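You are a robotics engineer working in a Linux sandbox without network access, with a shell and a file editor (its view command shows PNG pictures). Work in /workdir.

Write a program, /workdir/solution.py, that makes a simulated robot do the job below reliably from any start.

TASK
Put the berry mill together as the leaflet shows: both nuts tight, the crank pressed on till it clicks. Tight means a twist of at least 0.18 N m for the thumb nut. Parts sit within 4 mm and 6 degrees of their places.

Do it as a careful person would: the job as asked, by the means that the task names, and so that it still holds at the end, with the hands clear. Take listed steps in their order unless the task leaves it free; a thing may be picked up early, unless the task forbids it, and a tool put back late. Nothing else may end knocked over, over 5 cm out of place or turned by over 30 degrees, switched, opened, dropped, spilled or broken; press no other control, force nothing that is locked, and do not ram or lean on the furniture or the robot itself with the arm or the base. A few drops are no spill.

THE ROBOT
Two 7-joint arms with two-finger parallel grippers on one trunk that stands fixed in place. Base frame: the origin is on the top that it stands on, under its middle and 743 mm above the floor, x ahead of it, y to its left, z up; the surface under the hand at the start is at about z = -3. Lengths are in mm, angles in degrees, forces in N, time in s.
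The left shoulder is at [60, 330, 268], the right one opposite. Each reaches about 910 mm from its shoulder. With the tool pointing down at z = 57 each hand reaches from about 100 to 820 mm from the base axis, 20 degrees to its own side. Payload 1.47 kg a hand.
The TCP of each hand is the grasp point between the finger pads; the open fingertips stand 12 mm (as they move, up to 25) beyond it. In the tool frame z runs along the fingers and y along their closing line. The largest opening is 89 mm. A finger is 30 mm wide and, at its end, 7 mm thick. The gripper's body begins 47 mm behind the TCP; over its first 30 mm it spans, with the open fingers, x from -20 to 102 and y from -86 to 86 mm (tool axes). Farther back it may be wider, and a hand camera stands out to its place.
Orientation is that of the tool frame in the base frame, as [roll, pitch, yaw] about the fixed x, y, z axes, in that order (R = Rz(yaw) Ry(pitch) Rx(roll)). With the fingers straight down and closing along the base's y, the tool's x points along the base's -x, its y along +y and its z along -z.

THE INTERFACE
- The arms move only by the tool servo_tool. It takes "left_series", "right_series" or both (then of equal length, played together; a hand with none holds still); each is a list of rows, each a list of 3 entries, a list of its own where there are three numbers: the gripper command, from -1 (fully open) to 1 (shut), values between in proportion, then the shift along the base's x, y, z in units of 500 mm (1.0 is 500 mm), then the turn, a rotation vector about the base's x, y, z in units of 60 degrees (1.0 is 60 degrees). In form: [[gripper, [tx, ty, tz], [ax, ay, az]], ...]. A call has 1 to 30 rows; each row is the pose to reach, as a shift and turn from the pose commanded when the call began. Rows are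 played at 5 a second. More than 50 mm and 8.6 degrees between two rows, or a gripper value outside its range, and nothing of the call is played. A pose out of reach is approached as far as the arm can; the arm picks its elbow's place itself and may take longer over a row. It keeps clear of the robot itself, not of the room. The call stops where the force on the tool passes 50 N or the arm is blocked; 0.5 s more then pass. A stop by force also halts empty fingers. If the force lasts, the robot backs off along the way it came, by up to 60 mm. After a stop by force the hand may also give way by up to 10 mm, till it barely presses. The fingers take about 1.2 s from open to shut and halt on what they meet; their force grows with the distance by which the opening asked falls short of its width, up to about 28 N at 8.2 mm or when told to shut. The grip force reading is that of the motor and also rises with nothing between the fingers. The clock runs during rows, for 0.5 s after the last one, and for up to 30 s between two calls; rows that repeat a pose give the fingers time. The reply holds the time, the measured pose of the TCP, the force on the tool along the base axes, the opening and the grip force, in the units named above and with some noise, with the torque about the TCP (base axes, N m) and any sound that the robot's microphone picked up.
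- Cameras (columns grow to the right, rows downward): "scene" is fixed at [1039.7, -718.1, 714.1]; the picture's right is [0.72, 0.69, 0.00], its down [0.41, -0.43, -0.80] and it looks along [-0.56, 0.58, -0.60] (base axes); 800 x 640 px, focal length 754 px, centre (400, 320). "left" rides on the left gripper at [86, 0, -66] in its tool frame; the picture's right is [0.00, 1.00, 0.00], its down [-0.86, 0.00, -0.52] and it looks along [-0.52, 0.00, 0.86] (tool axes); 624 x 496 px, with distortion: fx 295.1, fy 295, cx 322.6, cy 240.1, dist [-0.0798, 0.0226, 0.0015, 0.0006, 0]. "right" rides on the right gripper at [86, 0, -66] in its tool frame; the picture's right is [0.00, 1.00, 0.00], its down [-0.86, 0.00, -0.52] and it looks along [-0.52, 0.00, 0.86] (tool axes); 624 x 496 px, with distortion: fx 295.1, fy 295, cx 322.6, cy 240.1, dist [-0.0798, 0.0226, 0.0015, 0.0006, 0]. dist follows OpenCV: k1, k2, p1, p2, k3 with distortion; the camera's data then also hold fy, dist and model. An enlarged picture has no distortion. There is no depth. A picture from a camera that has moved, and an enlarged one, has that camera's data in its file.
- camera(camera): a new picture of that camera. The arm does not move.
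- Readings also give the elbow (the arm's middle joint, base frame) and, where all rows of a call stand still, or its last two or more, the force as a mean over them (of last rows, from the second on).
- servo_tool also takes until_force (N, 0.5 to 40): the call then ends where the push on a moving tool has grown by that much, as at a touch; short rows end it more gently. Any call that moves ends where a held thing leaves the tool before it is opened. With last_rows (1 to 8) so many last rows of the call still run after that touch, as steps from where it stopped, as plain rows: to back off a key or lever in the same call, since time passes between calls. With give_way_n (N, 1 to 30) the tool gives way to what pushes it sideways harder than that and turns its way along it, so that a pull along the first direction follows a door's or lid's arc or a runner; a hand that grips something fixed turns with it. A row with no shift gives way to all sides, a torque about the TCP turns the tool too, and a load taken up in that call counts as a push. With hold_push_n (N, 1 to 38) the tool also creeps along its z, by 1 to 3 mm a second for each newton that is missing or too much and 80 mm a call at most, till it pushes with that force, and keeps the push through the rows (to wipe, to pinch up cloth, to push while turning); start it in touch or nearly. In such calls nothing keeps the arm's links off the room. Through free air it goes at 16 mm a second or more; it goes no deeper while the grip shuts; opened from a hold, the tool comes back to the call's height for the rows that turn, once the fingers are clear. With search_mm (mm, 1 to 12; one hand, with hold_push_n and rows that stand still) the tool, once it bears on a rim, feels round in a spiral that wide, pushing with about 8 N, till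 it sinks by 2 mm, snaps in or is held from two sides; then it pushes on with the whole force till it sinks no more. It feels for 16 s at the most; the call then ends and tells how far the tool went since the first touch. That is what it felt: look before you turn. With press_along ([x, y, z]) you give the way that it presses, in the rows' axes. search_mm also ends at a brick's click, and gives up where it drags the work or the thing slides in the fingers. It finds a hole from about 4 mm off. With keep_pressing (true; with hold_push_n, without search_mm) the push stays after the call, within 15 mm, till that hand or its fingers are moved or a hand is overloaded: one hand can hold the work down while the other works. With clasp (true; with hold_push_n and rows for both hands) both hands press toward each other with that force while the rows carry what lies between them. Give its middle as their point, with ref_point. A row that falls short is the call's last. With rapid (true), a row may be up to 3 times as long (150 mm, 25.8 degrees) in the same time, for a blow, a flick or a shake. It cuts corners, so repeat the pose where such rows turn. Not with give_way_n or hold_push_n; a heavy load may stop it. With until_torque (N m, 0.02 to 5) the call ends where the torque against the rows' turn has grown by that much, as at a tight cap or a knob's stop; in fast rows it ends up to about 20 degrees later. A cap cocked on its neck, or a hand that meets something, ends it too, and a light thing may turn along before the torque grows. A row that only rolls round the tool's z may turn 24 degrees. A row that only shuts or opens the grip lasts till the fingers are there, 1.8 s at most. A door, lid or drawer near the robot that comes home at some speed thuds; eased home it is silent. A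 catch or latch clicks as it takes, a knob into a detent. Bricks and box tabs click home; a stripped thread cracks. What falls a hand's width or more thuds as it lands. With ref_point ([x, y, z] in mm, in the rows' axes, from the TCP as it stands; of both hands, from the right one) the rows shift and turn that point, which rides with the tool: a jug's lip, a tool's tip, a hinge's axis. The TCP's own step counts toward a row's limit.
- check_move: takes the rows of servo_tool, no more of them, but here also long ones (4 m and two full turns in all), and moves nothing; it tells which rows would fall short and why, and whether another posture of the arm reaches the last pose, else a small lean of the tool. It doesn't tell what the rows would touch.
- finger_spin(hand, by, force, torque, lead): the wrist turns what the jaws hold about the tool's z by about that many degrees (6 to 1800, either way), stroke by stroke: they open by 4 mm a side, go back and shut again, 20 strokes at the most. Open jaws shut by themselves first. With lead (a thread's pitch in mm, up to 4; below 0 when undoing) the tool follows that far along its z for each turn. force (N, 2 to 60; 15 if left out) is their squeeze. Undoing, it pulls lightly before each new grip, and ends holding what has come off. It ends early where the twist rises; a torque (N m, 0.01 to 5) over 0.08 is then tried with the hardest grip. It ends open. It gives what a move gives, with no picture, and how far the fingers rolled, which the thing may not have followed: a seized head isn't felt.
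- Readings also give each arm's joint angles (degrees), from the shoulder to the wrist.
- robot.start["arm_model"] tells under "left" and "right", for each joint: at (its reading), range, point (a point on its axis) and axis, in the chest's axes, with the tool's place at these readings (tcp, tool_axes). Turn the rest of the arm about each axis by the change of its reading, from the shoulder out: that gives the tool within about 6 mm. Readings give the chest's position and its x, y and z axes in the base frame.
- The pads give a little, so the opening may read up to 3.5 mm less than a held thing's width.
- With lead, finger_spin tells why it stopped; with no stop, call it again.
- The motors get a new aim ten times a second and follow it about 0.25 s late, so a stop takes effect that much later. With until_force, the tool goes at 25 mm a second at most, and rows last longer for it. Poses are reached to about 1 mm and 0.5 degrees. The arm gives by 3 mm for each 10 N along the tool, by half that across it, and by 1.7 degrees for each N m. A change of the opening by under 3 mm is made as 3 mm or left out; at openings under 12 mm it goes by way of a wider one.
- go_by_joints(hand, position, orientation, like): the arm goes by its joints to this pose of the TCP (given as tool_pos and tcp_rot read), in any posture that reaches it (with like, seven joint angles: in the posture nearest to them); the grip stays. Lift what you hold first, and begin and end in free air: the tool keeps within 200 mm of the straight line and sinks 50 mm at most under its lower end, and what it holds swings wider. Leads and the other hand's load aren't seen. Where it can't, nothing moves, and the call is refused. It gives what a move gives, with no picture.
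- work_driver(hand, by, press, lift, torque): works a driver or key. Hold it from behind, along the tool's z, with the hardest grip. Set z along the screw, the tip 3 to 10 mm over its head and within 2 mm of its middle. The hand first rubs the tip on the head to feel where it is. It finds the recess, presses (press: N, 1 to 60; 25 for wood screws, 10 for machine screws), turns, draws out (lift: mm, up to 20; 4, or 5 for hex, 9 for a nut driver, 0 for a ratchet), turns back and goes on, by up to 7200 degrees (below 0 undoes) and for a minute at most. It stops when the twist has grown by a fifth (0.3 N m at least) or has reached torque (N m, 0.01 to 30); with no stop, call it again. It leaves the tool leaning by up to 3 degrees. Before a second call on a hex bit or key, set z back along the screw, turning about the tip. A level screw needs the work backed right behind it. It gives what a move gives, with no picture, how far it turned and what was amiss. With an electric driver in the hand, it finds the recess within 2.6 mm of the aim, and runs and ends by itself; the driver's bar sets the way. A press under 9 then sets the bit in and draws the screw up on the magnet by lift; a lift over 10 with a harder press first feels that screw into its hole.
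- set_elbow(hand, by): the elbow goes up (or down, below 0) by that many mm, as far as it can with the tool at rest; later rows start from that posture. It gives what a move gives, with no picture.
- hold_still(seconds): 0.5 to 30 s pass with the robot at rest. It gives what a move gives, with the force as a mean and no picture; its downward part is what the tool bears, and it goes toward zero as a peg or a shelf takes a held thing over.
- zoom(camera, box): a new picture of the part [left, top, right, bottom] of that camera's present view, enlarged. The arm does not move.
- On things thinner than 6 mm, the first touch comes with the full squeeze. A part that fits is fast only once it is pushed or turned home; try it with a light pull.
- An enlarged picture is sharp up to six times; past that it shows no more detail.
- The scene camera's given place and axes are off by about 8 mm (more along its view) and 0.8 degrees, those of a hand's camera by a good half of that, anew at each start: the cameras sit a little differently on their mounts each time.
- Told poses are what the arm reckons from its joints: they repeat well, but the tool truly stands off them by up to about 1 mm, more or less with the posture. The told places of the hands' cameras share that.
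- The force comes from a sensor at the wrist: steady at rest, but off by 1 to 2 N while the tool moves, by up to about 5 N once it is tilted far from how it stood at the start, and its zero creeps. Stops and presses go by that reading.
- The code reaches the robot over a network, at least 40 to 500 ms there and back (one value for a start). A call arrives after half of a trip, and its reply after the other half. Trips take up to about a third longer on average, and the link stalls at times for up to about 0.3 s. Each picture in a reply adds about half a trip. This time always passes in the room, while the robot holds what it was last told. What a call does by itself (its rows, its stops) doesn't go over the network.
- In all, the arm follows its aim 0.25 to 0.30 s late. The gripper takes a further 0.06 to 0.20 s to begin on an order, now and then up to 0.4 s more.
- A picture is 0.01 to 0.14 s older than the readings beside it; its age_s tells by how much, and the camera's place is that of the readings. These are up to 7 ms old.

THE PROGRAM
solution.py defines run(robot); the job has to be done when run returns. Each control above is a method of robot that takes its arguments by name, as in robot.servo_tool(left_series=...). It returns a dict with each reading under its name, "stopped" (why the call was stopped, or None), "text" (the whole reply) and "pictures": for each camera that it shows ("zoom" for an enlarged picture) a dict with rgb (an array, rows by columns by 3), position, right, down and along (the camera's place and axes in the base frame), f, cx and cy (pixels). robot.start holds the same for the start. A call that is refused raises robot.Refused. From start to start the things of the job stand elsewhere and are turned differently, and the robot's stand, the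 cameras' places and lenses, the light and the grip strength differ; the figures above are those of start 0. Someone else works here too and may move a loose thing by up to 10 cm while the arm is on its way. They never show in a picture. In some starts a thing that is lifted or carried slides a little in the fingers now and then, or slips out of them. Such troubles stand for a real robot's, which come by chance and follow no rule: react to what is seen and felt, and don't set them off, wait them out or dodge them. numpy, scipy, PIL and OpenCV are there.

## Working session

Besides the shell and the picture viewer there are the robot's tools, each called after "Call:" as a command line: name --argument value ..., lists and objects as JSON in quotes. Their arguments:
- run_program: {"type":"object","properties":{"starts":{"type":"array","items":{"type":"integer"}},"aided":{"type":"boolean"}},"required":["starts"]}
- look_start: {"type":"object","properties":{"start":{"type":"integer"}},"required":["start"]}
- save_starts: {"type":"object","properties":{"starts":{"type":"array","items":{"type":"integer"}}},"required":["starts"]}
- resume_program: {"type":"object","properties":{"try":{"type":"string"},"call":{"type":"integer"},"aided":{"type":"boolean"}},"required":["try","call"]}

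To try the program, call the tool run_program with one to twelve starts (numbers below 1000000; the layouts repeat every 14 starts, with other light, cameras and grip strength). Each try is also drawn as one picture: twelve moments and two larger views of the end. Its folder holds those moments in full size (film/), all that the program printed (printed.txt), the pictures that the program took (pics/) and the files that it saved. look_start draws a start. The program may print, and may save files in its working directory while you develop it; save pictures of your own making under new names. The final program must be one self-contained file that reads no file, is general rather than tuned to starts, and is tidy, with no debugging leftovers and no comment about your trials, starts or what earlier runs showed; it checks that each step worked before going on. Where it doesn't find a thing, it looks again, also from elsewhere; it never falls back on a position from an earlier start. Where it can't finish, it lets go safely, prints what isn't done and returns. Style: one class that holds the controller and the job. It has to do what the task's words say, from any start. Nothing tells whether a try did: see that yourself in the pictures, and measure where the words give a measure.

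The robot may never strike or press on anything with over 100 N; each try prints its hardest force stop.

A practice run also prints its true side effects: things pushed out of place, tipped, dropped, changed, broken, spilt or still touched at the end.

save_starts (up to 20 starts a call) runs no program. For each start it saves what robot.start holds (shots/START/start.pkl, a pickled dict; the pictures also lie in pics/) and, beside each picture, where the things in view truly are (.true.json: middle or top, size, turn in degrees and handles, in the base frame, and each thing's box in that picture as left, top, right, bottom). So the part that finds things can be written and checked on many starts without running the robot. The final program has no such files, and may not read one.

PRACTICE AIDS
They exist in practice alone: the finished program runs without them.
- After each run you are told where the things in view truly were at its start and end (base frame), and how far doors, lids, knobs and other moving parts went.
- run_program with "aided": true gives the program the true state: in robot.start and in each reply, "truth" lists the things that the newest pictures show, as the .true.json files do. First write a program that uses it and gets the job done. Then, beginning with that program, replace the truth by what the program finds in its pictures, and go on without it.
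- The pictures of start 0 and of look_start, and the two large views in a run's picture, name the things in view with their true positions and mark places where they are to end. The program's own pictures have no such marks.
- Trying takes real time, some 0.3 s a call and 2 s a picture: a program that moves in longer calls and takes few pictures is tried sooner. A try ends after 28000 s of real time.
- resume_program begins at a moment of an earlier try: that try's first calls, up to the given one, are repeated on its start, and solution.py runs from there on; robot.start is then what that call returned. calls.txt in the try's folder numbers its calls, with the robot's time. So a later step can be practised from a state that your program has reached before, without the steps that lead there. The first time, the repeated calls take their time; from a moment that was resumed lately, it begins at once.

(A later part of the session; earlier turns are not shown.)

```bash
cd /workdir && cat src/d_arm.py src/g_motion.py
```

```text
# -------------------------------------------------------------------- arms

SIDE = {"left": -1.0, "right": 1.0}
LINKS = np.array([(0, 0, 0), (0, 0, 0), (0, 0, 293), (52.5, 0, 0), (-77.5, 0, 342.5), (0, 0, 0), (-76, 0, 97)])
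TOOL_LENGTH = 149.8
WRIST, FULL_STRETCH = 247.0, 722.0  # the wrist lies so far behind the TCP, and at most so far from the shoulder
LOWEST = np.array([-167.0, -108, -167, 30, -167, -86, -167])
HIGHEST = np.array([167.0, 110, 167, 174, 167, 168, 167])
JOINT_WEIGHTS = np.array([1.0, 1.0, 0.7, 0.7, 0.4, 0.4, 0.2])
WIDEST = 89.0
CAMERA_MOUNT = pose((86, 0, -66), np.array([[0, -0.8552, -0.5183], [1, 0, 0], [0, -0.5183, 0.8552]]))
# The right arm's links as capsules (link, one end, other end, radius); the left is its mirror image.
CAPSULES = [
    (0, (0, -15, 0), (0, 80, 0), 53), (1, (0, 85, 0), (0, 75, 125), 49), (1, (0, 60, 130), (0, 0, 135), 51),
    (1, (0, 0, 170), (0, 0, 210), 48), (2, (15, 5, -50), (52, 15, 0), 49), (2, (52, -25, 0), (52, -62, 0), 47),
    (3, (-20, -65, 20), (-77, -65, 85), 44), (3, (-77, -30, 88), (-77, 0, 90), 45),
    (3, (-77, 0, 125), (-77, 0, 200), 44), (4, (0, -30, -110), (0, -60, -75), 36),
    (4, (0, -60, -40), (0, -58, 0), 39), (5, (0, -20, 0), (0, 15, 0), 45), (5, (-40, 0, 10), (-76, 0, 0), 45),
    (5, (-76, 0, 30), (-76, 0, 55), 43)]


def beads(a, b, radius, spacing=35):
    """Balls (x, y, z, radius) strung from a to b."""
    count = int(np.ceil(np.linalg.norm(np.subtract(a, b)) / spacing)) + 1
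    return np.c_[np.linspace(a, b, count), np.full(count, radius)]


ARM_BALLS = np.vstack([beads(a, b, radius) for _, a, b, radius in CAPSULES])
ARM_LINKS = np.concatenate([[link] * len(beads(a, b, radius)) for link, a, b, radius in CAPSULES])


def other(hand):
    return HANDS[1 - HANDS.index(hand)]


def shoulder(hand):
    return np.array([60.0, -330.0 * SIDE[hand], 268.0])


def column(hand):
    return beads(shoulder(hand) * (1, 1, 0.15), shoulder(hand) * (1, 1, 0.85), 53)


def fingertip(width):
    """How far the fingertips stand beyond the TCP at an opening."""
    return np.sqrt(56.0 ** 2 - (width / 2 - 7.5) ** 2) - 30.0


def hand_balls(width):
    """The gripper at an opening, as balls in the tool frame."""
    tip, pad = fingertip(width), width / 2
    knuckle = [np.interp(width, (0, 44, WIDEST), values) for values in ((44, 64, 77), (-43, -51, -68))]
    half = [(x, pad + 3.5, tip - 3.5, 3.5) for x in (-12.5, -4, 4, 12.5)]
    half += [(x, pad + 7, tip - back, 7) for x in (-9, 9) for back in (15, 27, 39)]
    half += [(x, pad + 12, tip - 46, 9) for x in (-6, 6)]
    half += [(0, pad + 24, tip - 57, 9), (0, *knuckle, 9)]
    half += [(x, y, -60, 14) for x in (-12, 12) for y in (12, 38)]
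    half += [(0, 23, -92, 31), (0, 16, -130, 38), (0, 44, -169, 13), (-44, 6, -94, 17), (-44, 6, -112, 17)]
    centre = [(0, 0, -166, 41), (94, 0, -84, 21), (72, 0, -100, 9), (55, 0, -112, 9)]
    return np.vstack([half, np.array(half) * (1, -1, 1, 1), centre])


def link_frames(hand, joints):
    """Rotations (n, 7, 3, 3) and origins (n, 7, 3) of the links for n postures."""
    angles = np.radians(np.atleast_2d(joints))
    rotations, origins = np.empty((len(angles), 7, 3, 3)), np.empty((len(angles), 7, 3))
    rotation, origin = np.tile(np.eye(3), (len(angles), 1, 1)), shoulder(hand)
    for i in range(7):
        origin = origin + rotation @ LINKS[i]
        a, b, angle = (2, 0, angles[:, i]) if i % 2 else (0, 1, angles[:, i] * SIDE[hand])
        cos, sin = np.cos(angle)[:, None], np.sin(angle)[:, None]
        rotation[:, :, a], rotation[:, :, b] = (cos * rotation[:, :, a] + sin * rotation[:, :, b],
                                                cos * rotation[:, :, b] - sin * rotation[:, :, a])
        rotations[:, i], origins[:, i] = rotation, origin
    return rotations, origins


def tool_of(rotations, origins):
    tools = np.tile(np.eye(4), (len(origins), 1, 1))
    tools[:, :3, :3] = rotations[:, 6] * (-1, -1, 1)
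    tools[:, :3, 3] = origins[:, 6] + TOOL_LENGTH * rotations[:, 6, :, 2]
    return tools


def forward(hand, joints):
    return tool_of(*link_frames(hand, joints))


def arm_centres(hand, rotations, origins):
    local = ARM_BALLS[:, :3] * (1, SIDE[hand], 1)
    return np.einsum("nbij,bj->nbi", rotations[:, ARM_LINKS], local) + origins[:, ARM_LINKS]


def carried(tools, balls):
    """Centres (n, balls, 3) of tool-frame balls at n tool poses."""
    return balls[:, :3] @ tools[:, :3, :3].transpose(0, 2, 1) + tools[:, None, :3, 3]


def lowest(tools, balls):
    return (carried(tools, balls)[..., 2] - balls[:, 3]).min(1)


def solve_joints(hand, tools, joints, rounds=25, wrap_wrist=False):
    """Damped least squares from the given postures to the tool poses; returns postures and success."""
    joints = np.array(joints, float)
    done, active = np.zeros(len(joints), bool), np.arange(len(joints))
    for _ in range(rounds):
        rotations, origins = link_frames(hand, joints[active])
        now, goal = tool_of(rotations, origins), tools[active]
        spin = Rotation.from_matrix(goal[:, :3, :3] @ now[:, :3, :3].transpose(0, 2, 1)).as_rotvec()
        error = np.c_[goal[:, :3, 3] - now[:, :3, 3], 250 * spin]
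        there = np.linalg.norm(error, axis=1) < 0.3
        done[active[there]] = True
        if there.all():
            break
        axes = np.stack([rotations[:, i, :, 1] if i % 2 else rotations[:, i, :, 2] * SIDE[hand]
                         for i in range(7)], 1)
        rates = np.concatenate([np.cross(axes, now[:, None, :3, 3] - origins), 250 * axes], 2)[~there]
        active, error = active[~there], error[~there]
        normal = rates.transpose(0, 2, 1) @ rates + 60 * np.eye(6)
        step = np.degrees(rates @ np.linalg.solve(normal, error[..., None]))[..., 0]
        ahead = joints[active] + step / np.maximum(1, np.abs(step).max(1, keepdims=True) / 25)
        if wrap_wrist:
            ahead[:, 6] = wrap(ahead[:, 6])
        joints[active] = np.clip(ahead, LOWEST, HIGHEST)
    return joints, done


def seed_postures(hand, tools, swivels):
    """Rough elbow-up postures (tools x swivels, 7) to start the solver from."""
    wrist = tools[:, :3, 3] - WRIST * tools[:, :3, 2] - shoulder(hand)
    heading = np.degrees(np.arctan2(wrist[:, 1], wrist[:, 0])) * SIDE[hand]
    out = np.maximum(np.hypot(wrist[:, 0], wrist[:, 1]) - 70, 60)
    span = np.clip(np.hypot(out, wrist[:, 2]), 200, 640)
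    elbow = np.degrees(np.arccos((span ** 2 - 297.7 ** 2 - 351.2 ** 2) / (2 * 297.7 * 351.2))) + 22.9
    lift = np.degrees(np.arctan2(out, wrist[:, 2])
                      - np.arccos((297.7 ** 2 + span ** 2 - 351.2 ** 2) / (2 * 297.7 * span))) - 10.2
    seeds = np.zeros((len(tools), len(swivels), 7))
    seeds[..., 0], seeds[..., 2] = heading[:, None] + swivels, -np.asarray(swivels)
    seeds[..., 1], seeds[..., 3] = lift[:, None], elbow[:, None]
    seeds = seeds.reshape(-1, 7)
    rest = (link_frames(hand, seeds)[0][:, 3].transpose(0, 2, 1)
            @ (np.repeat(tools[:, :3, :3], len(swivels), 0) * (-1, -1, 1)))
    seeds[:, 4] = np.degrees(np.arctan2(rest[:, 1, 2], rest[:, 0, 2])) * SIDE[hand]
    seeds[:, 5] = np.degrees(np.arccos(np.clip(rest[:, 2, 2], -1, 1)))
    seeds[:, 6] = np.degrees(np.arctan2(rest[:, 2, 1], -rest[:, 2, 0])) * SIDE[hand]
    folded = np.abs(seeds[:, 4]) > 120
    seeds[folded, 4:] = wrap(seeds[folded, 4:] * (1, -1, 1) + (180, 0, 180))
    return np.clip(seeds, LOWEST, HIGHEST)


def legs(hand, start, goal):
    """Postures that cut a joint move into pieces in which the tool keeps near a straight line."""
    if np.abs(goal - start).max() < 0.5:
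        return []
    places = forward(hand, np.linspace(start, goal, 9))[:, :3, 3]
    if (np.linalg.norm(places - np.linspace(places[0], places[-1], 9), axis=1).max() < 110
            and places[:, 2].min() > min(places[0, 2], places[-1, 2]) - 25):
        return [goal]
    return legs(hand, start, (start + goal) / 2) + legs(hand, (start + goal) / 2, goal)


def escapes(hand, postures, count, random):
    """Postures in which the tool stands somewhere above or ahead of where it does in the given ones."""
    seeds = np.repeat(postures, count, axis=0)
    if not count:
        return seeds
    tools = forward(hand, seeds)
    tools[:, :3, 3] += random.uniform((-40, -120, 0), (220, 120, 260), (len(seeds), 3)) * random.random((len(seeds), 1))
    found, solved = solve_joints(hand, tools, seeds)
    return found[solved]


def shortest_path(nodes, links, free):
    """The shortest way from the first posture to the second, or None. Those two are linked to all the others,
    and each other to so many of its nearest; free(postures) tells where the arm may be."""
    lengths = np.linalg.norm((nodes[:, None] - nodes) * JOINT_WEIGHTS, axis=2)
    linked = lengths.argsort(1).argsort(1) <= links
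    linked[:2] = True
    a, b = np.nonzero(np.triu(linked | linked.T, 1))
    for parts in 2 ** np.arange(1, 9):
        shares = np.arange(1, parts, 2)[:, None] / parts
        coarse = np.flatnonzero(np.abs((nodes[a] - nodes[b]) * JOINT_WEIGHTS).sum(1) > 2 * parts)
        good = np.ones(len(a), bool)
        for some in np.array_split(coarse, len(coarse) * parts // 2000 + 1) if len(coarse) else ():
            tests = nodes[a[some], None] * shares + nodes[b[some], None] * (1 - shares)
            good[some] = free(tests.reshape(-1, 7)).reshape(len(some), -1).all(1)
        a, b = a[good], b[good]
    graph = np.zeros_like(lengths)
    graph[a, b] = lengths[a, b] + 6
    before, path = csgraph.dijkstra(graph, directed=False, indices=0, return_predecessors=True)[1], [1]
    while path[-1] > 0:
        path.append(before[path[-1]])
    return nodes[path[::-1]] if path[-1] == 0 else None


def awkwardness(joints):
    """A cost that grows near joint ends and singular postures and with a swivelled elbow."""
    to_end = np.minimum(joints - LOWEST, HIGHEST - joints)
    near_end = np.clip(1 - to_end / (15, 15, 15, 15, 15, 15, 25), 0, 1) ** 2
    straight_wrist = np.clip(1 - np.abs(joints[..., 5]) / 25, 0, 1)
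    return (2 * near_end.sum(-1) + 2 * straight_wrist + (joints[..., 2] / 110) ** 2
            + (joints[..., 4] / 110) ** 2 + (joints[..., 5] < 0))


def fixtures(table):
    """The table top, the arms' foot plates and the pole between the arms, as bodies."""
    solids = [box((-3000, 3000), (-3000, 3000), (table - 200, table), TABLE)]
    feet = [solid for y in (-330, 330) for solid in (
        box((-7, 127), (y - 67, y + 67), (table, 4), ROBOT), rod(2, (60, y), 65, 0, 16, ROBOT, 12),
        box((-45, 60), (y - 32, y + 32), (15, 75), ROBOT))]
    stand = [rod(2, (0, 0), 50, table, 48, ROBOT, 12), rod(2, (0, 0), 36, 48, 75, ROBOT, 12),
             box((-112, 52), (-29, 29), (72, 92), ROBOT)]
    pole = build([rod(2, (0, 0), 28, -10, 620, ROBOT, 8), box((-70, 70), (-80, 80), (600, 760), ROBOT)])
    return [(build(group), np.eye(4)) for group in (solids, feet[:3], feet[3:], stand)] + [
        (pole, shift(z=90) @ turn(Y, -13.7))]


def facing_down(heading, tilt=0.0):
    """Tool rotation with the fingers down and the camera looking along the heading, tilted that way."""
    return turn(Z, heading) @ turn(Y, 180 - tilt)


def looking_at(target, distance, heading, dip):
    """The tool pose whose camera sees the target in its middle, `dip` degrees below level."""
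    tool = facing_down(heading, 58.8 - dip)
    camera = tool @ CAMERA_MOUNT
    return moved(tool, np.asarray(target, float) - distance * camera[:3, 2] - camera[:3, 3])


# -------------------------------------------------------------------- job

CAMERAS = (*HANDS, "scene")
SWIVELS = (0, 35, -35, 70, -70)
ARM_MARGIN = 12.0
HARDEST = 5.5  # the cost of a step beyond which the frame is better moved
NUT_TORQUE = 0.3  # N m, well over the 0.18 that counts as tight
OVERVIEWS = [(150, -170), (450, -330), (720, -150)]
FURTHER_OVERVIEWS = [(600, -560), (200, -580), (450, -30), (20, -120), (900, -200)]
SURE, FAIRLY_SURE, STILL_THERE = 0.55, 0.4, 0.3  # how well edges and colours have to suit a thing
SLIPS = [np.eye(4), turn(Y, 12), turn(Y, -12), shift(x=6), shift(x=-6), shift(z=6)]


def cheapest(ways):
    return sorted(ways, key=lambda way: way.cost)


def solid(things):
    return [(thing.shape, thing.place) for thing in things]


class MillBuilder:
    """Controls the two arms and puts the mill together. A step that fails raises RuntimeError."""

    def __init__(self, robot):
        self.robot, self.now = robot, dict(robot.start)
        self.opening = {hand: self.width(hand) for hand in HANDS}
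        self.aim = {hand: self.tool(hand) for hand in HANDS}
        self.load = {hand: None for hand in HANDS}
        self.rest, self.first_figure = {}, np.vstack([self.figure(hand) for hand in HANDS])
        self.things, self.room = [], []
        self.table, self.scale = 0.0, USUAL_SCALE
        self.frame = self.outline = self.leaflet = self.wall = None
        self.views, self.floor = [], 285.0
        self.mounts = {camera: np.eye(4) for camera in CAMERAS}
        self.tints = {camera: [] for camera in CAMERAS}
        self.way_out = {hand: [] for hand in HANDS}
        self.heard, self.keep_clear = [], []
        self.random = np.random.default_rng(0)

    # ---------------------------------------------------------- readings

    def call(self, control, **arguments):
        reply = getattr(self.robot, control)(**arguments)
        self.now.update(reply)
        self.heard += [line for line in reply["text"].splitlines() if line.startswith("heard")]
        for hand, thing in self.load.items():
            if thing:
                thing.place = self.tool(hand) @ thing.hold
                if "left the tool" in (reply.get("stopped") or ""):
                    self.aim[hand] = self.tool(hand)
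                    if self.width(hand) < 1:
                        self.miss(thing, "slipped out of the fingers")
                    raise RuntimeError(f"the {thing.kind.name} slid in the fingers")
        return reply

    def miss(self, thing, how):
        """Notes that a thing has to be looked for again, and breaks off the step."""
        self.load = {hand: None if load is thing else load for hand, load in self.load.items()}
        thing.place = moved(thing.place, (self.table - apply(thing.place, thing.shape.corners)[:, 2].min()) * Z)
        thing.lost = True
        raise RuntimeError(f"the {thing.kind.name} {how}")

    def tool(self, hand):
        rotation = Rotation.from_euler("xyz", self.now[hand + "_tcp_rot"], degrees=True)
        return pose(self.now[hand + "_tool_pos"], rotation.as_matrix())

    def joints(self, hand):
        return np.array(self.now[hand + "_joint angles"])

    def width(self, hand):
        return self.now[hand + "_grip_width"]

    def force(self, hand):
        return np.array(self.now[hand + "_force"])

    def unloaded(self, hand):
        """Where the tool would stand if nothing pushed it."""
        tool = self.tool(hand)
        return tool @ pose(-(self.force(hand) @ tool[:3, :3]) * (0.15, 0.15, 0.3))

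    # -------------------------------------------------- what is in the way

    def bodies(self, *without):
        """The room and the things in it, but for those named and those in the hands."""
        return self.room + solid(thing for thing in self.things if thing not in (*without, *self.load.values()))

    def scenery(self, *without):
        """What may hide something in a picture."""
        return self.room[1:] + solid(thing for thing in self.things if thing not in without and not thing.lost)

    def mill(self):
        """The frame and the parts that sit in it."""
        return [thing for thing in self.things if thing.seat is not None]

    def loose(self):
        return [thing for thing in self.things if thing.seat is None and thing.kind.seats]

    def gear(self, hand):
        """The gripper and what it holds, as balls in the tool frame."""
        balls, load = hand_balls(self.width(hand)), self.load[hand]
        if load:
            points = apply(load.hold, skin(load.shape))
            balls = np.vstack([balls, np.c_[points, np.full(len(points), 2.0)]])
        return balls

    def figure(self, hand, joints=None, loaded=True):
        """An arm with its column and gripper, as balls in the base frame."""
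        frames = link_frames(hand, self.joints(hand) if joints is None else joints)
        gear = self.gear(hand) if loaded else hand_balls(self.width(hand))
        tool = self.tool(hand)[None] if joints is None else tool_of(*frames)
        return np.vstack([column(hand), np.c_[arm_centres(hand, *frames)[0], ARM_BALLS[:, 3]],
                          np.c_[carried(tool, gear)[0], gear[:, 3]]])

    def arm_gaps(self, hand, joints, bodies, partner, gear=None):
        """For each posture, how much room the arm has to spare; with `gear`, the gripper too."""
        frames = link_frames(hand, joints)
        arm, radii = arm_centres(hand, *frames), ARM_BALLS[:, 3]
        balls = hand_balls(WIDEST) if gear is None else gear
        ends, own, fore = carried(tool_of(*frames), balls), column(hand), ARM_LINKS >= 3
        gaps = [body_gaps(arm[:, ARM_LINKS > 0], radii[ARM_LINKS > 0], bodies) - ARM_MARGIN,
                ball_gaps(arm, radii, partner[:, :3], partner[:, 3]) - ARM_MARGIN,
                ball_gaps(ends, balls[:, 3], partner[:, :3], partner[:, 3]) - ARM_MARGIN,
                ball_gaps(ends, balls[:, 3], own[:, :3], own[:, 3]),
                ball_gaps(arm[:, fore], radii[fore], own[:, :3], own[:, 3]) - ARM_MARGIN,
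                ball_gaps(ends, balls[:, 3], arm[:, ARM_LINKS < 4], radii[ARM_LINKS < 4]) - ARM_MARGIN,
                ball_gaps(arm[:, ARM_LINKS > 3], radii[ARM_LINKS > 3],
                          arm[:, ARM_LINKS < 2], radii[ARM_LINKS < 2]) - ARM_MARGIN]
        if gear is not None:
            gaps.append(body_gaps(ends, balls[:, 3], bodies))
        return np.min(gaps, axis=0)

    def postures(self, hand, chains, bodies, partner=None):
        """For chains of tool poses (n, steps, 4, 4): costs (inf where none fits) and the postures along them."""
        partner = self.figure(other(hand), self.rest.get(other(hand))) if partner is None else partner
        tools = np.repeat(chains, len(SWIVELS), axis=0)
        found, costs = np.zeros((*tools.shape[:2], 7)), np.zeros(len(tools))
        alive = np.arange(len(tools))
        joints = seed_postures(hand, chains[:, 0], SWIVELS) if len(tools) else None
        for step in range(tools.shape[1]):
            if len(alive):
                joints, solved = solve_joints(hand, tools[alive, step], joints, wrap_wrist=step == 0)
                alive, joints = alive[solved], joints[solved]
            if len(alive):
                gaps = self.arm_gaps(hand, joints, bodies, partner)
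                costs[alive] = np.maximum(costs[alive], awkwardness(joints) + 2 * np.clip(1 - gaps / 28, 0, 1))
                found[alive, step] = joints
                alive, joints = alive[gaps > 0], joints[gaps > 0]
        costs = np.where(np.isin(np.arange(len(tools)), alive), costs, np.inf).reshape(-1, len(SWIVELS))
        best = np.arange(len(chains)) * len(SWIVELS) + costs.argmin(1)
        return costs.min(1), found[best]

    # ------------------------------------------------------------ moving

    def rows(self, hand, poses, speed):
        """Servo rows that lead the tool through the poses at about `speed` mm a second."""
        start = last = self.aim[hand]
        command, rows = float(np.clip(1 - 2 * self.opening[hand] / WIDEST, -1, 1)), []
        for goal in poses:
            distance, angle = apart(last, goal)
            count = int(max(distance, angle * 6) / (speed / 5)) + 1
            for share in np.arange(1, count + 1) / count:
                step = gap(start, blend(last, goal, share))
                rows.append([command, (step[:3] / 500).tolist(), (step[3:] / 60).tolist()])
            last = goal
        return rows

    def glide(self, hand, *poses, speed=120.0, wait=1, **options):
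        """Moves the tool along straight lines; returns why it was stopped, if it was."""
        rows = self.rows(hand, poses, speed)
        while len(rows) + wait > 30:
            speed *= 1.2
            rows = self.rows(hand, poses, speed)
        stopped = self.call("servo_tool", **{hand + "_series": rows + rows[-1:] * wait}, **options)["stopped"]
        self.aim[hand] = self.unloaded(hand) if stopped or "hold_push_n" in options else poses[-1]
        return stopped

    def set_grip(self, hand, opening):
        if abs(opening - self.opening[hand]) > 0.5:
            self.opening[hand] = float(np.clip(opening, 0, WIDEST))
            self.glide(hand, self.aim[hand], wait=3 + int(abs(self.width(hand) - opening) / 14))

    def route(self, hand, goal):
        """Postures by which the arm gets to the goal posture through free air, or None."""
        start, bodies, gear = self.joints(hand), self.bodies(), self.gear(hand)
        partner = self.figure(other(hand))
        ends = np.array([start, goal])
        need = np.minimum(self.arm_gaps(hand, ends, bodies, partner, gear) - 2, 22)
        upright = forward(hand, ends)[:, 2, 2].max() + (0.2 if self.load[hand] else 1.0)
        floor = min(self.floor, lowest(forward(hand, ends), gear).min()) - 8

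        def free(joints):
            aside = np.linalg.norm((joints[:, None] - ends) * JOINT_WEIGHTS, axis=2)
            wanted = np.minimum((need + 1.5 * aside).min(1), np.maximum(need.min(), 0) + 22).clip(None, 22)
            tools = forward(hand, joints)
            return ((self.arm_gaps(hand, joints, bodies, partner, gear) >= np.minimum(wanted, eager))
                    & (tools[:, 2, 2] <= upright) & (lowest(tools, gear) > floor))

        for count, spread, links, eager in ((0, 0, 0, 22), (50, 14, 0, 22), (120, 25, 5, 12), (300, 45, 8, 4)):
            between = start + self.random.uniform(-0.1, 1.1, (count, 1)).clip(0, 1) * (goal - start)
            between += self.random.normal(0, spread, (count, 7)) * (1, 0.7, 0.7, 0.7, 0.4, 0.5, 1)
            between += self.random.uniform(0, 35, (count, 2)) @ [(0, -1, 0, 0, 0, 1, 0), (0, 0, 0, -1, 0, 1, 0)]
            between = np.vstack([between.clip(LOWEST, HIGHEST), escapes(hand, ends, count // 5, self.random)])
            path = shortest_path(np.vstack([ends, between[free(between)]]) if count else ends, links, free)
            if path is not None:
                return path if len(path) < 4 else shortest_path(np.vstack([ends, path[1:-1]]), len(path), free)
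        return None

    def swing(self, hand, goal):
        """One joint move. Where the robot will not make it, the tool is led along the same way."""
        tool = forward(hand, goal)[0]
        angles = Rotation.from_matrix(tool[:3, :3]).as_euler("xyz", degrees=True)
        try:
            stopped = self.call("go_by_joints", hand=hand, position=tool[:3, 3].tolist(),
                                orientation=angles.tolist(), like=goal.tolist())["stopped"]
            self.aim[hand] = self.tool(hand)
        except self.robot.Refused:
            stopped = self.glide(hand, *forward(hand, np.linspace(self.joints(hand), goal, 7)[1:]), speed=180)
        if stopped:
            raise RuntimeError(f"the {hand} arm was stopped on its way")

    def travel(self, hand, goal, needed=True):
        """Brings the arm to a posture through free air; tells whether there is a way, unless one is needed."""
        self.withdraw(hand)
        for _ in range(3):
            path = self.route(hand, goal)
            if path is None:
                break
            for posture in (end for start, stop in zip(path, path[1:]) for end in legs(hand, start, stop)):
                self.swing(hand, posture)
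                if np.abs(self.joints(hand) - posture).max() > 12:
                    break
            else:
                return True
        there = max(apart(self.tool(hand), forward(hand, goal)[0])) < 5
        if needed and not there:
            raise RuntimeError(f"the {hand} arm finds no free way")
        return there

    def choose_rest(self, hand):
        """A folded posture in which the arm leaves the table to the other one."""
        folds = np.array([(heading, lift, 0, elbow, 0, 180 - elbow - lift, 0) for heading in range(-100, 91, 10)
                          for lift, elbow in ((-50, 150), (-50, 125), (-30, 100), (-20, 80), (-5, 60))], float)
        gaps = self.arm_gaps(hand, folds, self.bodies(), column(other(hand)), hand_balls(WIDEST))
        inward, low = np.clip(folds[:, 0] / 60 + 0.6, 0, 1), np.maximum(620 - forward(hand, folds)[:, 2, 3], 0)
        worth = np.minimum(gaps, 22) - np.abs(folds[:, 0] + 70) / 30 + folds[:, 3] / 20 - inward * low / 30
        worth += np.minimum(-apply(inverse(self.wall), forward(hand, folds)[:, :3, 3])[:, 1], 220) / 15
        self.rest[hand] = folds[worth.argmax()]

    def parked(self, hand):
        return np.abs(self.joints(hand) - self.rest[hand]).max() < 8

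    def make_way_for(self, hand):
        """Parks the other arm."""
        if not self.parked(other(hand)):
            self.travel(other(hand), self.rest[other(hand)])

    def withdraw(self, hand):
        """Leads the tool back into free air by the way that was noted when it went in."""
        poses, self.way_out[hand] = self.way_out[hand], self.way_out[hand][-1:]
        if poses:
            self.glide(hand, *poses, speed=80)
        self.way_out[hand] = []

    def begin(self, ways, alone=True):
        """Brings a hand to the start of the first of the ways that it can get to; returns that way."""
        barred = []
        for way in ways:
            if len(barred) < 5 and all(np.abs(way.joints[0] - each).max() > 25 for each in barred):
                if alone:
                    self.make_way_for(way.hand)
                self.withdraw(way.hand)
                if not self.load[way.hand]:
                    self.set_grip(way.hand, way.opening)
                if self.travel(way.hand, way.joints[0], needed=False):
                    return way
                barred.append(way.joints[0])
        raise RuntimeError("no hand finds a free way to the work")
```

```bash
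cd /workdir && cat src/e_see.py
```

```text
# ------------------------------------------------------------------ seeing

# The stuffs' colours against the table's, as log(R/G), log(B/G), log(brightness): middles, then spreads.
COLOURS = np.array([
    (0.00, 0.00, -0.05, 0.03, 0.035, 0.45), (0.82, -0.03, -0.80, 0.19, 0.25, 0.55),
    (0.34, -0.21, 0.00, 0.07, 0.11, 0.40), (0.31, -0.58, -0.15, 0.09, 0.25, 0.50),
    (0.09, 0.17, -0.85, 0.05, 0.08, 0.35), (0.125, 0.09, 0.35, 0.04, 0.08, 0.35),
    (-0.08, 0.46, -0.25, 0.09, 0.11, 0.45), (0.10, 0.13, 0.20, 0.05, 0.07, 0.60),
    (0.29, -0.05, -0.36, 0.055, 0.09, 0.30), (0.09, 0.17, -0.85, 0.05, 0.08, 0.45)], np.float32)
WIDE_REACHES = (16, 12, 8, 6, 4, 3, 2)


def make_view(camera, picture, mount, balls):
    """An undistorted picture with its camera's pose, and the depth at which the robot's balls cover it."""
    told = pose(picture["position"], np.array([picture["right"], picture["down"], picture["along"]]).T)
    rgb = picture["rgb"].astype(np.float32)
    level = np.log(cv2.GaussianBlur(rgb, (0, 0), 1.0) + 6)
    view = Record(camera=camera, told=told, place=told @ mount, f=picture["f"], table=None,
                  centre=np.array([picture["cx"], picture["cy"]]) - 0.5, size=np.array(rgb.shape[1::-1]),
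                  tint=np.dstack([level[..., 0] - level[..., 1], level[..., 2] - level[..., 1], level.mean(2)]),
                  smooth=cv2.GaussianBlur(np.sqrt(rgb) * 16, (0, 0), 0.8),
                  robot=np.full(rgb.shape[:2], 1e6, np.float32))
    centres = apply(inverse(view.place), balls[:, :3])
    for i in np.argsort(-centres[:, 2]):
        radius = balls[i, 3] + 0.015 * np.linalg.norm(centres[i])
        rim = centres[i] + circle(radius, sides=10) @ across(centres[i])[:2]
        if rim[:, 2].min() > 3:
            outline = np.clip(project(view, rim), -2e4, 2e4).astype(np.int32)
            cv2.fillConvexPoly(view.robot, outline, float(centres[i, 2] - balls[i, 3] / 2))
    return view


def across(direction):
    """Three unit rows: two across the direction and one along it."""
    along = unit(np.asarray(direction, float))
    first = unit(np.cross(along, X if abs(along[0]) < 0.8 else Y))
    return np.array([first, np.cross(along, first), along])


def project(view, local):
    return local[..., :2] / np.maximum(local[..., 2:], 1e-3) * view.f + view.centre


def rays_to(view, spots):
    return np.c_[(spots - view.centre) / view.f, np.ones(len(spots))]


def pick(image, spots):
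    """The image's values at the spots, (..., 2)."""
    flat = spots.reshape(-1, 2).astype(np.float32)
    rows = np.resize(flat, (len(flat) // 1000 + 1, 1000, 2))
    values = cv2.remap(image, rows, None, cv2.INTER_LINEAR, borderMode=cv2.BORDER_REPLICATE)
    return values.reshape(-1, *image.shape[2:])[:len(flat)].reshape(*spots.shape[:-1], *image.shape[2:])


def in_sight(view, local, border=2):
    """Which points, in the camera's frame, lie in the picture and are not behind the robot."""
    spots = project(view, local)
    within = ((spots > border) & (spots < view.size - 1 - border)).all(-1) & (local[..., 2] > 20)
    columns, rows = np.clip(np.round(spots), 0, view.size - 1).astype(int).T
    return within & (view.robot[rows, columns] > local[..., 2])


def table_tint(view, table):
    """The greenest of the common colours where the view meets the table top, or None."""
    local = apply(inverse(view.place), plan_grid((400, 0, table), 75, 8.0))
    tint = pick(view.tint, project(view, local))[in_sight(view, local)]
    if len(tint) < 300:
        return None
    counts, reds, blues = np.histogram2d(tint[:, 0], tint[:, 1], 80, ((-0.5, 0.3), (-0.7, 0.1)))
    counts = ndimage.gaussian_filter(counts, 1.5)
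    peaks = np.argwhere((counts == ndimage.maximum_filter(counts, 7)) & (counts > 0.2 * counts.max()))
    red, blue = min(peaks, key=lambda peak: 2 * peak[0] + peak[1])
    return np.median(tint[np.hypot(tint[:, 0] - reds[red], tint[:, 1] - blues[blue]) < 0.05], axis=0)


def likeness(view, spots):
    """For each spot and stuff, how well the colour suits it: 1 for the stuff that it suits best."""
    misfit = ((((pick(view.tint, spots) - view.table)[..., None, :] - COLOURS[:, :3]) / COLOURS[:, 3:]) ** 2).sum(-1)
    return np.exp((misfit.min(-1, keepdims=True) - misfit) / 5).astype(np.float32)


def plan_grid(middle, half, step):
    """A level square of (2 half + 1)^2 points, x in the outer order."""
    line = np.arange(-half, half + 1) * step
    return np.stack(np.meshgrid(line, line, [0.0], indexing="ij"), -1).reshape(-1, 3) + middle


def plan_view(view, grid, bodies):
    """The picture laid onto a grid: likenesses (n, n, stuffs) and where neither robot nor bodies show."""
    side, local = int(np.sqrt(len(grid))), apply(inverse(view.place), grid)
    seen, origin = in_sight(view, local), view.place[:3, 3]
    colours = np.zeros((len(grid), len(COLOURS)), np.float32)
    colours[seen] = likeness(view, project(view, local[seen]))
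    covered = np.zeros(len(grid), bool)
    covered[seen] = cast(bodies, origin, grid[seen] - origin)[3] >= 0
    seen = seen.reshape(side, side) & ~ndimage.binary_dilation(covered.reshape(side, side))
    return colours.reshape(side, side, -1) * seen[..., None], seen.astype(np.float32)


def table_outline(views, table):
    """The convex outline of the table top, as far as the views show it."""
    grid = plan_grid((350, 0, table), 110, 10.0)
    green = np.max([ndimage.binary_opening(plan_view(view, grid, ())[0][..., TABLE] > 0.9) for view in views], 0)
    patches = ndimage.label(ndimage.binary_opening(green, iterations=2))[0].ravel()
    sizes = np.bincount(patches, patches > 0)
    return cv2.convexHull(grid[sizes[patches] > 0.2 * sizes.max(), :2].astype(np.float32))


def inside(outline, spot):
    """How far the spot lies inside the outline; below 0 outside."""
    return cv2.pointPolygonTest(outline, (float(spot[0]), float(spot[1])), True)


def likely_spots(views, shape, bodies, middle, reach):
    """Places where the views show a patch of the shape's main stuff amid the table, the best first."""
    step = max(shape.radius / 8, reach / 150)
    grid = plan_grid(middle, int(reach / step), step)
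    total, weight, size = 0.0, 0.5, shape.radius / step
    for view in views:
        colours, seen = plan_view(view, grid, bodies)
        near, wide = (ndimage.gaussian_filter(seen, share * size) for share in (0.35, 1.1))
        patch = ndimage.gaussian_filter(colours[..., shape.stuff[0]], 0.35 * size)
        table = ndimage.gaussian_filter(colours[..., TABLE], 1.1 * size) / np.maximum(wide, 0.1)
        total, weight = total + patch * np.minimum(table * 2, 1), weight + near
    score = total / weight
    peaks = np.flatnonzero((score == ndimage.maximum_filter(score, int(size) + 2)) & (score > 0.06))
    return grid[peaks[np.argsort(-score.ravel()[peaks])]]


def match(views, shape, places, slack, bodies):
    """Slides the shape, in each of the places, up to `slack` over the table; the best score and place."""
    step, half = shape.radius / 13, 22
    middle, spare = np.mean([apply(place, shape.middle) for place in places], axis=0), int(slack / step) + 1
    inner, side = plan_grid(middle, half, step), 2 * half + 1
    laid = [(view, *plan_view(view, plan_grid(middle, half + spare, step), bodies)) for view in views]
    worth = [seen[half:-half, half:-half].mean() * unit(view.place[:3, 3] - middle)[2] for view, _, seen in laid]
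    laid = [laid[i] for i in np.argsort(worth)[::-1][:3]]
    main, best = shape.stuff[0], (0.0, places[0])
    for place in places:
        suits, asked = 0.0, 0.0
        for view, colours, seen in laid:
            origin = view.place[:3, 3]
            _, _, stuff, owner = (array.reshape(side, side, -1)[..., 0]
                                  for array in cast([(shape, place)], origin, inner - origin))
            body = owner >= 0
            ring = ndimage.binary_dilation(body, iterations=2) & ~body
            foreign = np.maximum(colours[..., main], 0.6 * (seen - colours[..., TABLE]))
            asked = asked + slide(foreign, ring) + 0.15 * body.sum() / len(laid)
            for each in np.unique(stuff[body]):
                patch = (stuff == each) * (body.sum() / (stuff == each).sum()) ** 0.25
                suits, asked = suits + slide(colours[..., each], patch), asked + slide(seen, patch)
        score = suits / (asked + 1e-6) * 1.15
        if score.max() > best[0]:
            offset = (np.array(np.unravel_index(score.argmax(), score.shape)) - spare) * step
            best = float(score.max()), moved(place, (*offset, 0))
    return best


def slide(image, template):
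    return cv2.matchTemplate(np.ascontiguousarray(image), template.astype(np.float32), cv2.TM_CCORR)


def resting(shape, down, yaw, spot, table):
    """The shape lying on the table with its side `down` below and its middle over the spot."""
    rotation = Rotation.align_vectors([-Z], [down])[0].as_matrix()
    place = turn(Z, yaw) @ pose(rotation=rotation)
    middle = apply(place, shape.middle)
    return moved(place, (spot[0] - middle[0], spot[1] - middle[1], table - apply(place, shape.corners)[:, 2].min()))


def search(views, kind, shape, down, level, spot, bodies):
    """The best score and place for such a thing near the spot, lying on its side `down` at the level."""
    period = 360 / len(kind.twins) if abs(down[2]) == 1 else 360
    places = [resting(shape, down, yaw, spot, level) for yaw in np.arange(0, period, 20)]
    score, place = match(views, shape, places, shape.radius * 0.7, bodies)
    if score < 0.25:
        return score, place
    return match(views, shape, [spun(shape, place, yaw) for yaw in range(-12, 13, 4)], shape.radius * 0.2, bodies)


def spun(shape, place, yaw):
    """The place turned about the upright through the shape's middle."""
    pivot = pose(apply(place, shape.middle))
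    return pivot @ turn(Z, yaw) @ inverse(pivot) @ place


def find_leaflet(views, table, bodies):
    """The leaflet, from the notch that it cuts into the table and from its printed pictures: score and place."""
    step, half, spare = 10.0, 115, 30
    low = [plan_view(view, plan_grid((350, 0, table), half, step), bodies) for view in views]
    green = np.max([colours[..., TABLE] for colours, _ in low], axis=0)
    ground = 2 * green - np.max([seen for _, seen in low], axis=0)
    prints = {}
    for height, view in itertools.product(PRINTED, views):
        local = apply(inverse(view.place), plan_grid((350, 0, table + height), half, step))
        red = ((pick(view.tint, project(view, local))[:, 0] - view.table[0]) * in_sight(view, local)).reshape(green.shape)
        ink, paper = ndimage.uniform_filter(1.0 * (red > 0.21), 3), 1.0 * (abs(red - 0.13) < 0.07)
        prints.setdefault(height, []).append((ink, ndimage.uniform_filter(paper, 2)))
    cells, best = plan_grid((0, 0, 0), spare, step), (-np.inf, None)
    for yaw in range(0, 360, 3):
        x, y, _ = apply(turn(Z, -yaw), cells).T.reshape(3, 2 * spare + 1, -1)

        def mean(inner, outer, near, far):
            area = (abs(x) >= inner) & (abs(x) < outer) & (y > near) & (y < far)
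            return slide(ground, area / area.sum())

        def at(image, *offset):
            return np.roll(image, -np.round(apply(turn(Z, yaw), (*offset, 0))[:2] / step).astype(int), (0, 1))

        score = mean(0, 220, -136, -100) - mean(0, 200, -92, 0) + mean(222, 270, -110, -50) / 2
        for height, columns in PRINTED.items():
            marks = np.max([ink * at(paper, 52, 0) * at(paper, -52, 0) for ink, paper in prints[height]], axis=0)
            marks = ndimage.maximum_filter(marks, 2)
            score += 0.6 * sum(at(marks, column, 141 * height / 265 - 96) for column in columns)[spare:-spare, spare:-spare]
        if score.max() > best[0]:
            offset = (np.array(np.unravel_index(score.argmax(), score.shape)) - (half - spare)) * step
            best = float(score.max()), shift(350 + offset[0], offset[1], table) @ turn(Z, yaw)
    return best


def find_table_end(views, leaflet, bodies):
    """The pose of the table's edge behind the leaflet: x runs along it and y away from the table."""
    grid = plan_grid((0, -150, 0), 170, 5.0)
    laid = [plan_view(view, apply(leaflet, grid), bodies) for view in views]
    green = ndimage.binary_opening(np.max([colours[..., TABLE] > 0.9 for colours, _ in laid], axis=0), iterations=2)
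    beyond = np.max([seen for _, seen in laid], axis=0).astype(bool) & ~green
    border = grid[(green & ndimage.binary_dilation(ndimage.binary_opening(beyond, iterations=2))).ravel()]

    def sharpness(yaw):
        counts = [np.histogram(line, 400, (-1200, 1200))[0] * 1.0 for line in apply(turn(Z, -yaw), border).T[:2]]
        return (ndimage.gaussian_filter1d(counts, 1.0) ** 2).sum() * (1 - (yaw / 25) ** 2)

    square = turn(Z, max(np.arange(-12, 12.1, 0.5), key=sharpness))
    depth = apply(inverse(square), grid)[:, 1].reshape(green.shape)
    end = max(range(90, 131, 5), key=lambda end: (green.astype(float) - beyond)[(depth > 60) & (depth < end)].sum())
    return leaflet @ square @ shift(y=end)


def edge_points(view, shape, local, others, spacing=6.0):
    """Points of the shape (at `local` in the camera's frame) on edges that should show, and their pixel normals."""
    front = (shape.normals @ inverse(local)[:3, 3] > shape.levels)[shape.faces]
    ends = shape.corners[shape.edges[(front[:, 0] != front[:, 1]) | (front[:, 0] & ~shape.smooth)]]
    spans = np.diff(project(view, apply(local, ends)), axis=1)[:, 0]
    counts = np.minimum(np.linalg.norm(spans, axis=1) / spacing + 0.7, 60).astype(int)
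    share = np.concatenate([(np.arange(count) + 0.5) / max(count, 1) for count in counts])[:, None]
    ends, normals = np.repeat(ends, counts, 0), np.repeat(unit(spans)[:, ::-1] * (1, -1), counts, 0)
    points = ends[:, 0] * (1 - share) + ends[:, 1] * share
    shown = in_sight(view, apply(local, points), 6)
    points, normals = points[shown], normals[shown]
    spots = project(view, apply(local, points))
    bodies = [(shape, local)] + [(other_shape, inverse(view.place) @ place) for other_shape, place in others]
    rays = rays_to(view, np.vstack([spots, spots + 1.5 * normals, spots - 1.5 * normals]))
    depth, facing, stuff, _ = (np.split(array, 3) for array in cast(bodies, np.zeros(3), rays))
    step = (stuff[1] != stuff[2]) | ((facing[1] * facing[2]).sum(1) < 0.9) | (abs(depth[1] - depth[2]) > 6)
    shown = step & (depth[0] > apply(local, points)[:, 2] - 0.8)
    return points[shown], normals[shown]


def edge_offsets(view, spots, normals, reach):
    """How far along each normal the most telling edge of the picture lies; nan where there is none."""
    steps = np.arange(-reach - 1, reach + 1.01, 0.5)
    lines = spots[:, None] + normals[:, None] * steps[:, None]
    profile = sum(pick(view.smooth, lines + normals[:, None, ::-1] * (side, -side)) for side in (-2, 0, 2)) / 3
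    change = profile[:, 2:] - profile[:, :-2]
    slope = np.linalg.norm(change - 0.6 * change.mean(2, keepdims=True), axis=2)
    before, here, after, steps = slope[:, :-2], slope[:, 1:-1], slope[:, 2:], steps[2:-2]
    worth = np.where((here > before) & (here >= after), np.sqrt(here) * np.exp(-(steps / reach) ** 2), 0)
    best = np.arange(len(spots)), worth.argmax(1)
    bend = np.minimum(before[best] - 2 * here[best] + after[best], -1e-6)
    return np.where(worth[best] > 0.9, steps[best[1]] + 0.25 * (before[best] - after[best]) / bend, np.nan)


def fit_edges(views, shape, model, spreads, others=(), reaches=(9, 6, 4, 3, 2)):
    """Adjusts numbers, each expected within its spread, till the shape at model(numbers, view), a pose in the
    camera's frame, lies on the pictures' edges. Returns them and the share of its edges that were found."""
    spreads, numbers, support = np.asarray(spreads, float), np.zeros(len(spreads)), 0.0
    for reach in reaches:
        pairs, asked = [], 0
        for view in views:
            local = model(numbers * spreads, view)
            points, normals = edge_points(view, shape, local, others)
            spots = project(view, apply(local, points))
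            offsets = edge_offsets(view, spots, normals, reach) if len(points) else np.zeros(0)
            found, asked = np.isfinite(offsets), asked + len(points)
            pairs.append((view, points[found], normals[found], ((spots * normals).sum(1) + offsets)[found]))

        def misses(trial):
            return np.concatenate([(project(view, apply(model(trial * spreads, view), points)) * normals).sum(1) - at
                                   for view, points, normals, at in pairs])

        miss = misses(numbers)
        if len(miss) < 8:
            return numbers * spreads, 0.0
        rates = np.column_stack([(misses(numbers + 0.01 * axis) - miss) / 0.01 for axis in np.eye(len(numbers))])
        step = np.zeros(len(numbers))
        for _ in range(6):
            weights = min(1, 60 * len(views) / len(miss)) / (1 + ((miss + rates @ step) / (reach / 3)) ** 2)
            step = -np.linalg.solve((rates.T * weights) @ rates + np.eye(len(step)), (rates.T * weights) @ miss + numbers)
        numbers, support = numbers + step, np.sum(abs(miss + rates @ step) < 1.5) / asked
    return numbers * spreads, support


def refine(views, shape, place, spreads, others=(), reaches=(9, 6, 4, 3, 2), pivot=None):
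    """The place put right by the edges, free within the spreads along and about the pivot's axes; also the support."""
    pivot = pose(apply(place, shape.middle)) if pivot is None else pivot

    def placed(numbers):
        return pivot @ nudge(numbers) @ inverse(pivot) @ place

    numbers, support = fit_edges(views, shape, lambda numbers, view: inverse(view.place) @ placed(numbers),
                                 spreads, others, reaches)
    return placed(numbers), support


def agreement(view, shape, place, others=()):
    """How well the view's colours suit the shape at the place, and the share of the shape that it shows."""
    origin = view.place[:3, 3]
    middle = apply(place, shape.middle)
    rays = plan_grid((0, 0, 0), 20, shape.radius / 18) @ across(middle - origin) + middle - origin
    depth, _, stuff, owner = cast([(shape, place)], origin, rays)
    rays, depth, stuff = rays[owner == 0], depth[owner == 0], stuff[owner == 0]
    local = (rays * depth[:, None]) @ view.place[:3, :3]
    shown = in_sight(view, local) & (cast(others, origin, rays)[0] > depth)
    if not shown.any():
        return 0.0, 0.0
    return likeness(view, project(view, local[shown]))[np.arange(shown.sum()), stuff[shown]].mean(), shown.mean()




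def settle(views, shape, place, others, spread=6.0):
    """Fits a thing that lies on the table to the views that show it best: its place and how well it suits."""
    middle = apply(place, shape.middle)
    worth = np.array([agreement(view, shape, place, others)[1] * view.f / np.linalg.norm(middle - view.place[:3, 3])
                      * (1.0 if view.camera in HANDS else 0.2) for view in views])
    views = [views[i] for i in np.argsort(-worth)[:4] if worth[i] > 0.3 * worth.max()]
    if not views:
        return place, 0.0
    reaches = [reach for reach in WIDE_REACHES if reach <= max(worth.max() * spread * 1.5, 4)] + [2]
    place, support = refine(views, shape, place, (spread, spread, 0.7, 0.2, 0.2, spread), others, reaches)
    suits, shown = np.array([agreement(view, shape, place, others) for view in views]).T
    return place, support * (suits @ shown) / (shown.sum() + 0.01)


def fit_leaflet(views, guess, table, others):
    """The leaflet's place and scale, by its edges, and their support."""
    foot = moved(guess, (0, 0, table - guess[2, 3])) @ shift(y=-96)

    def placed(numbers):
        return foot @ shift(*numbers[:2]) @ turn(Z, numbers[2]) @ shift(y=96 * (1 + numbers[3]))

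    def model(numbers, view):
        local = inverse(view.place) @ placed(numbers)
        return pose(local[:3, 3] / (1 + numbers[3]), local[:3, :3])

    numbers, support = fit_edges(views, build(LEAFLET.solids[:1]), model, (10, 10, 3, 0.04), others, (12, 9, 6, 4, 3))
    return Record(place=placed(numbers), scale=1 + numbers[3], support=support)
```

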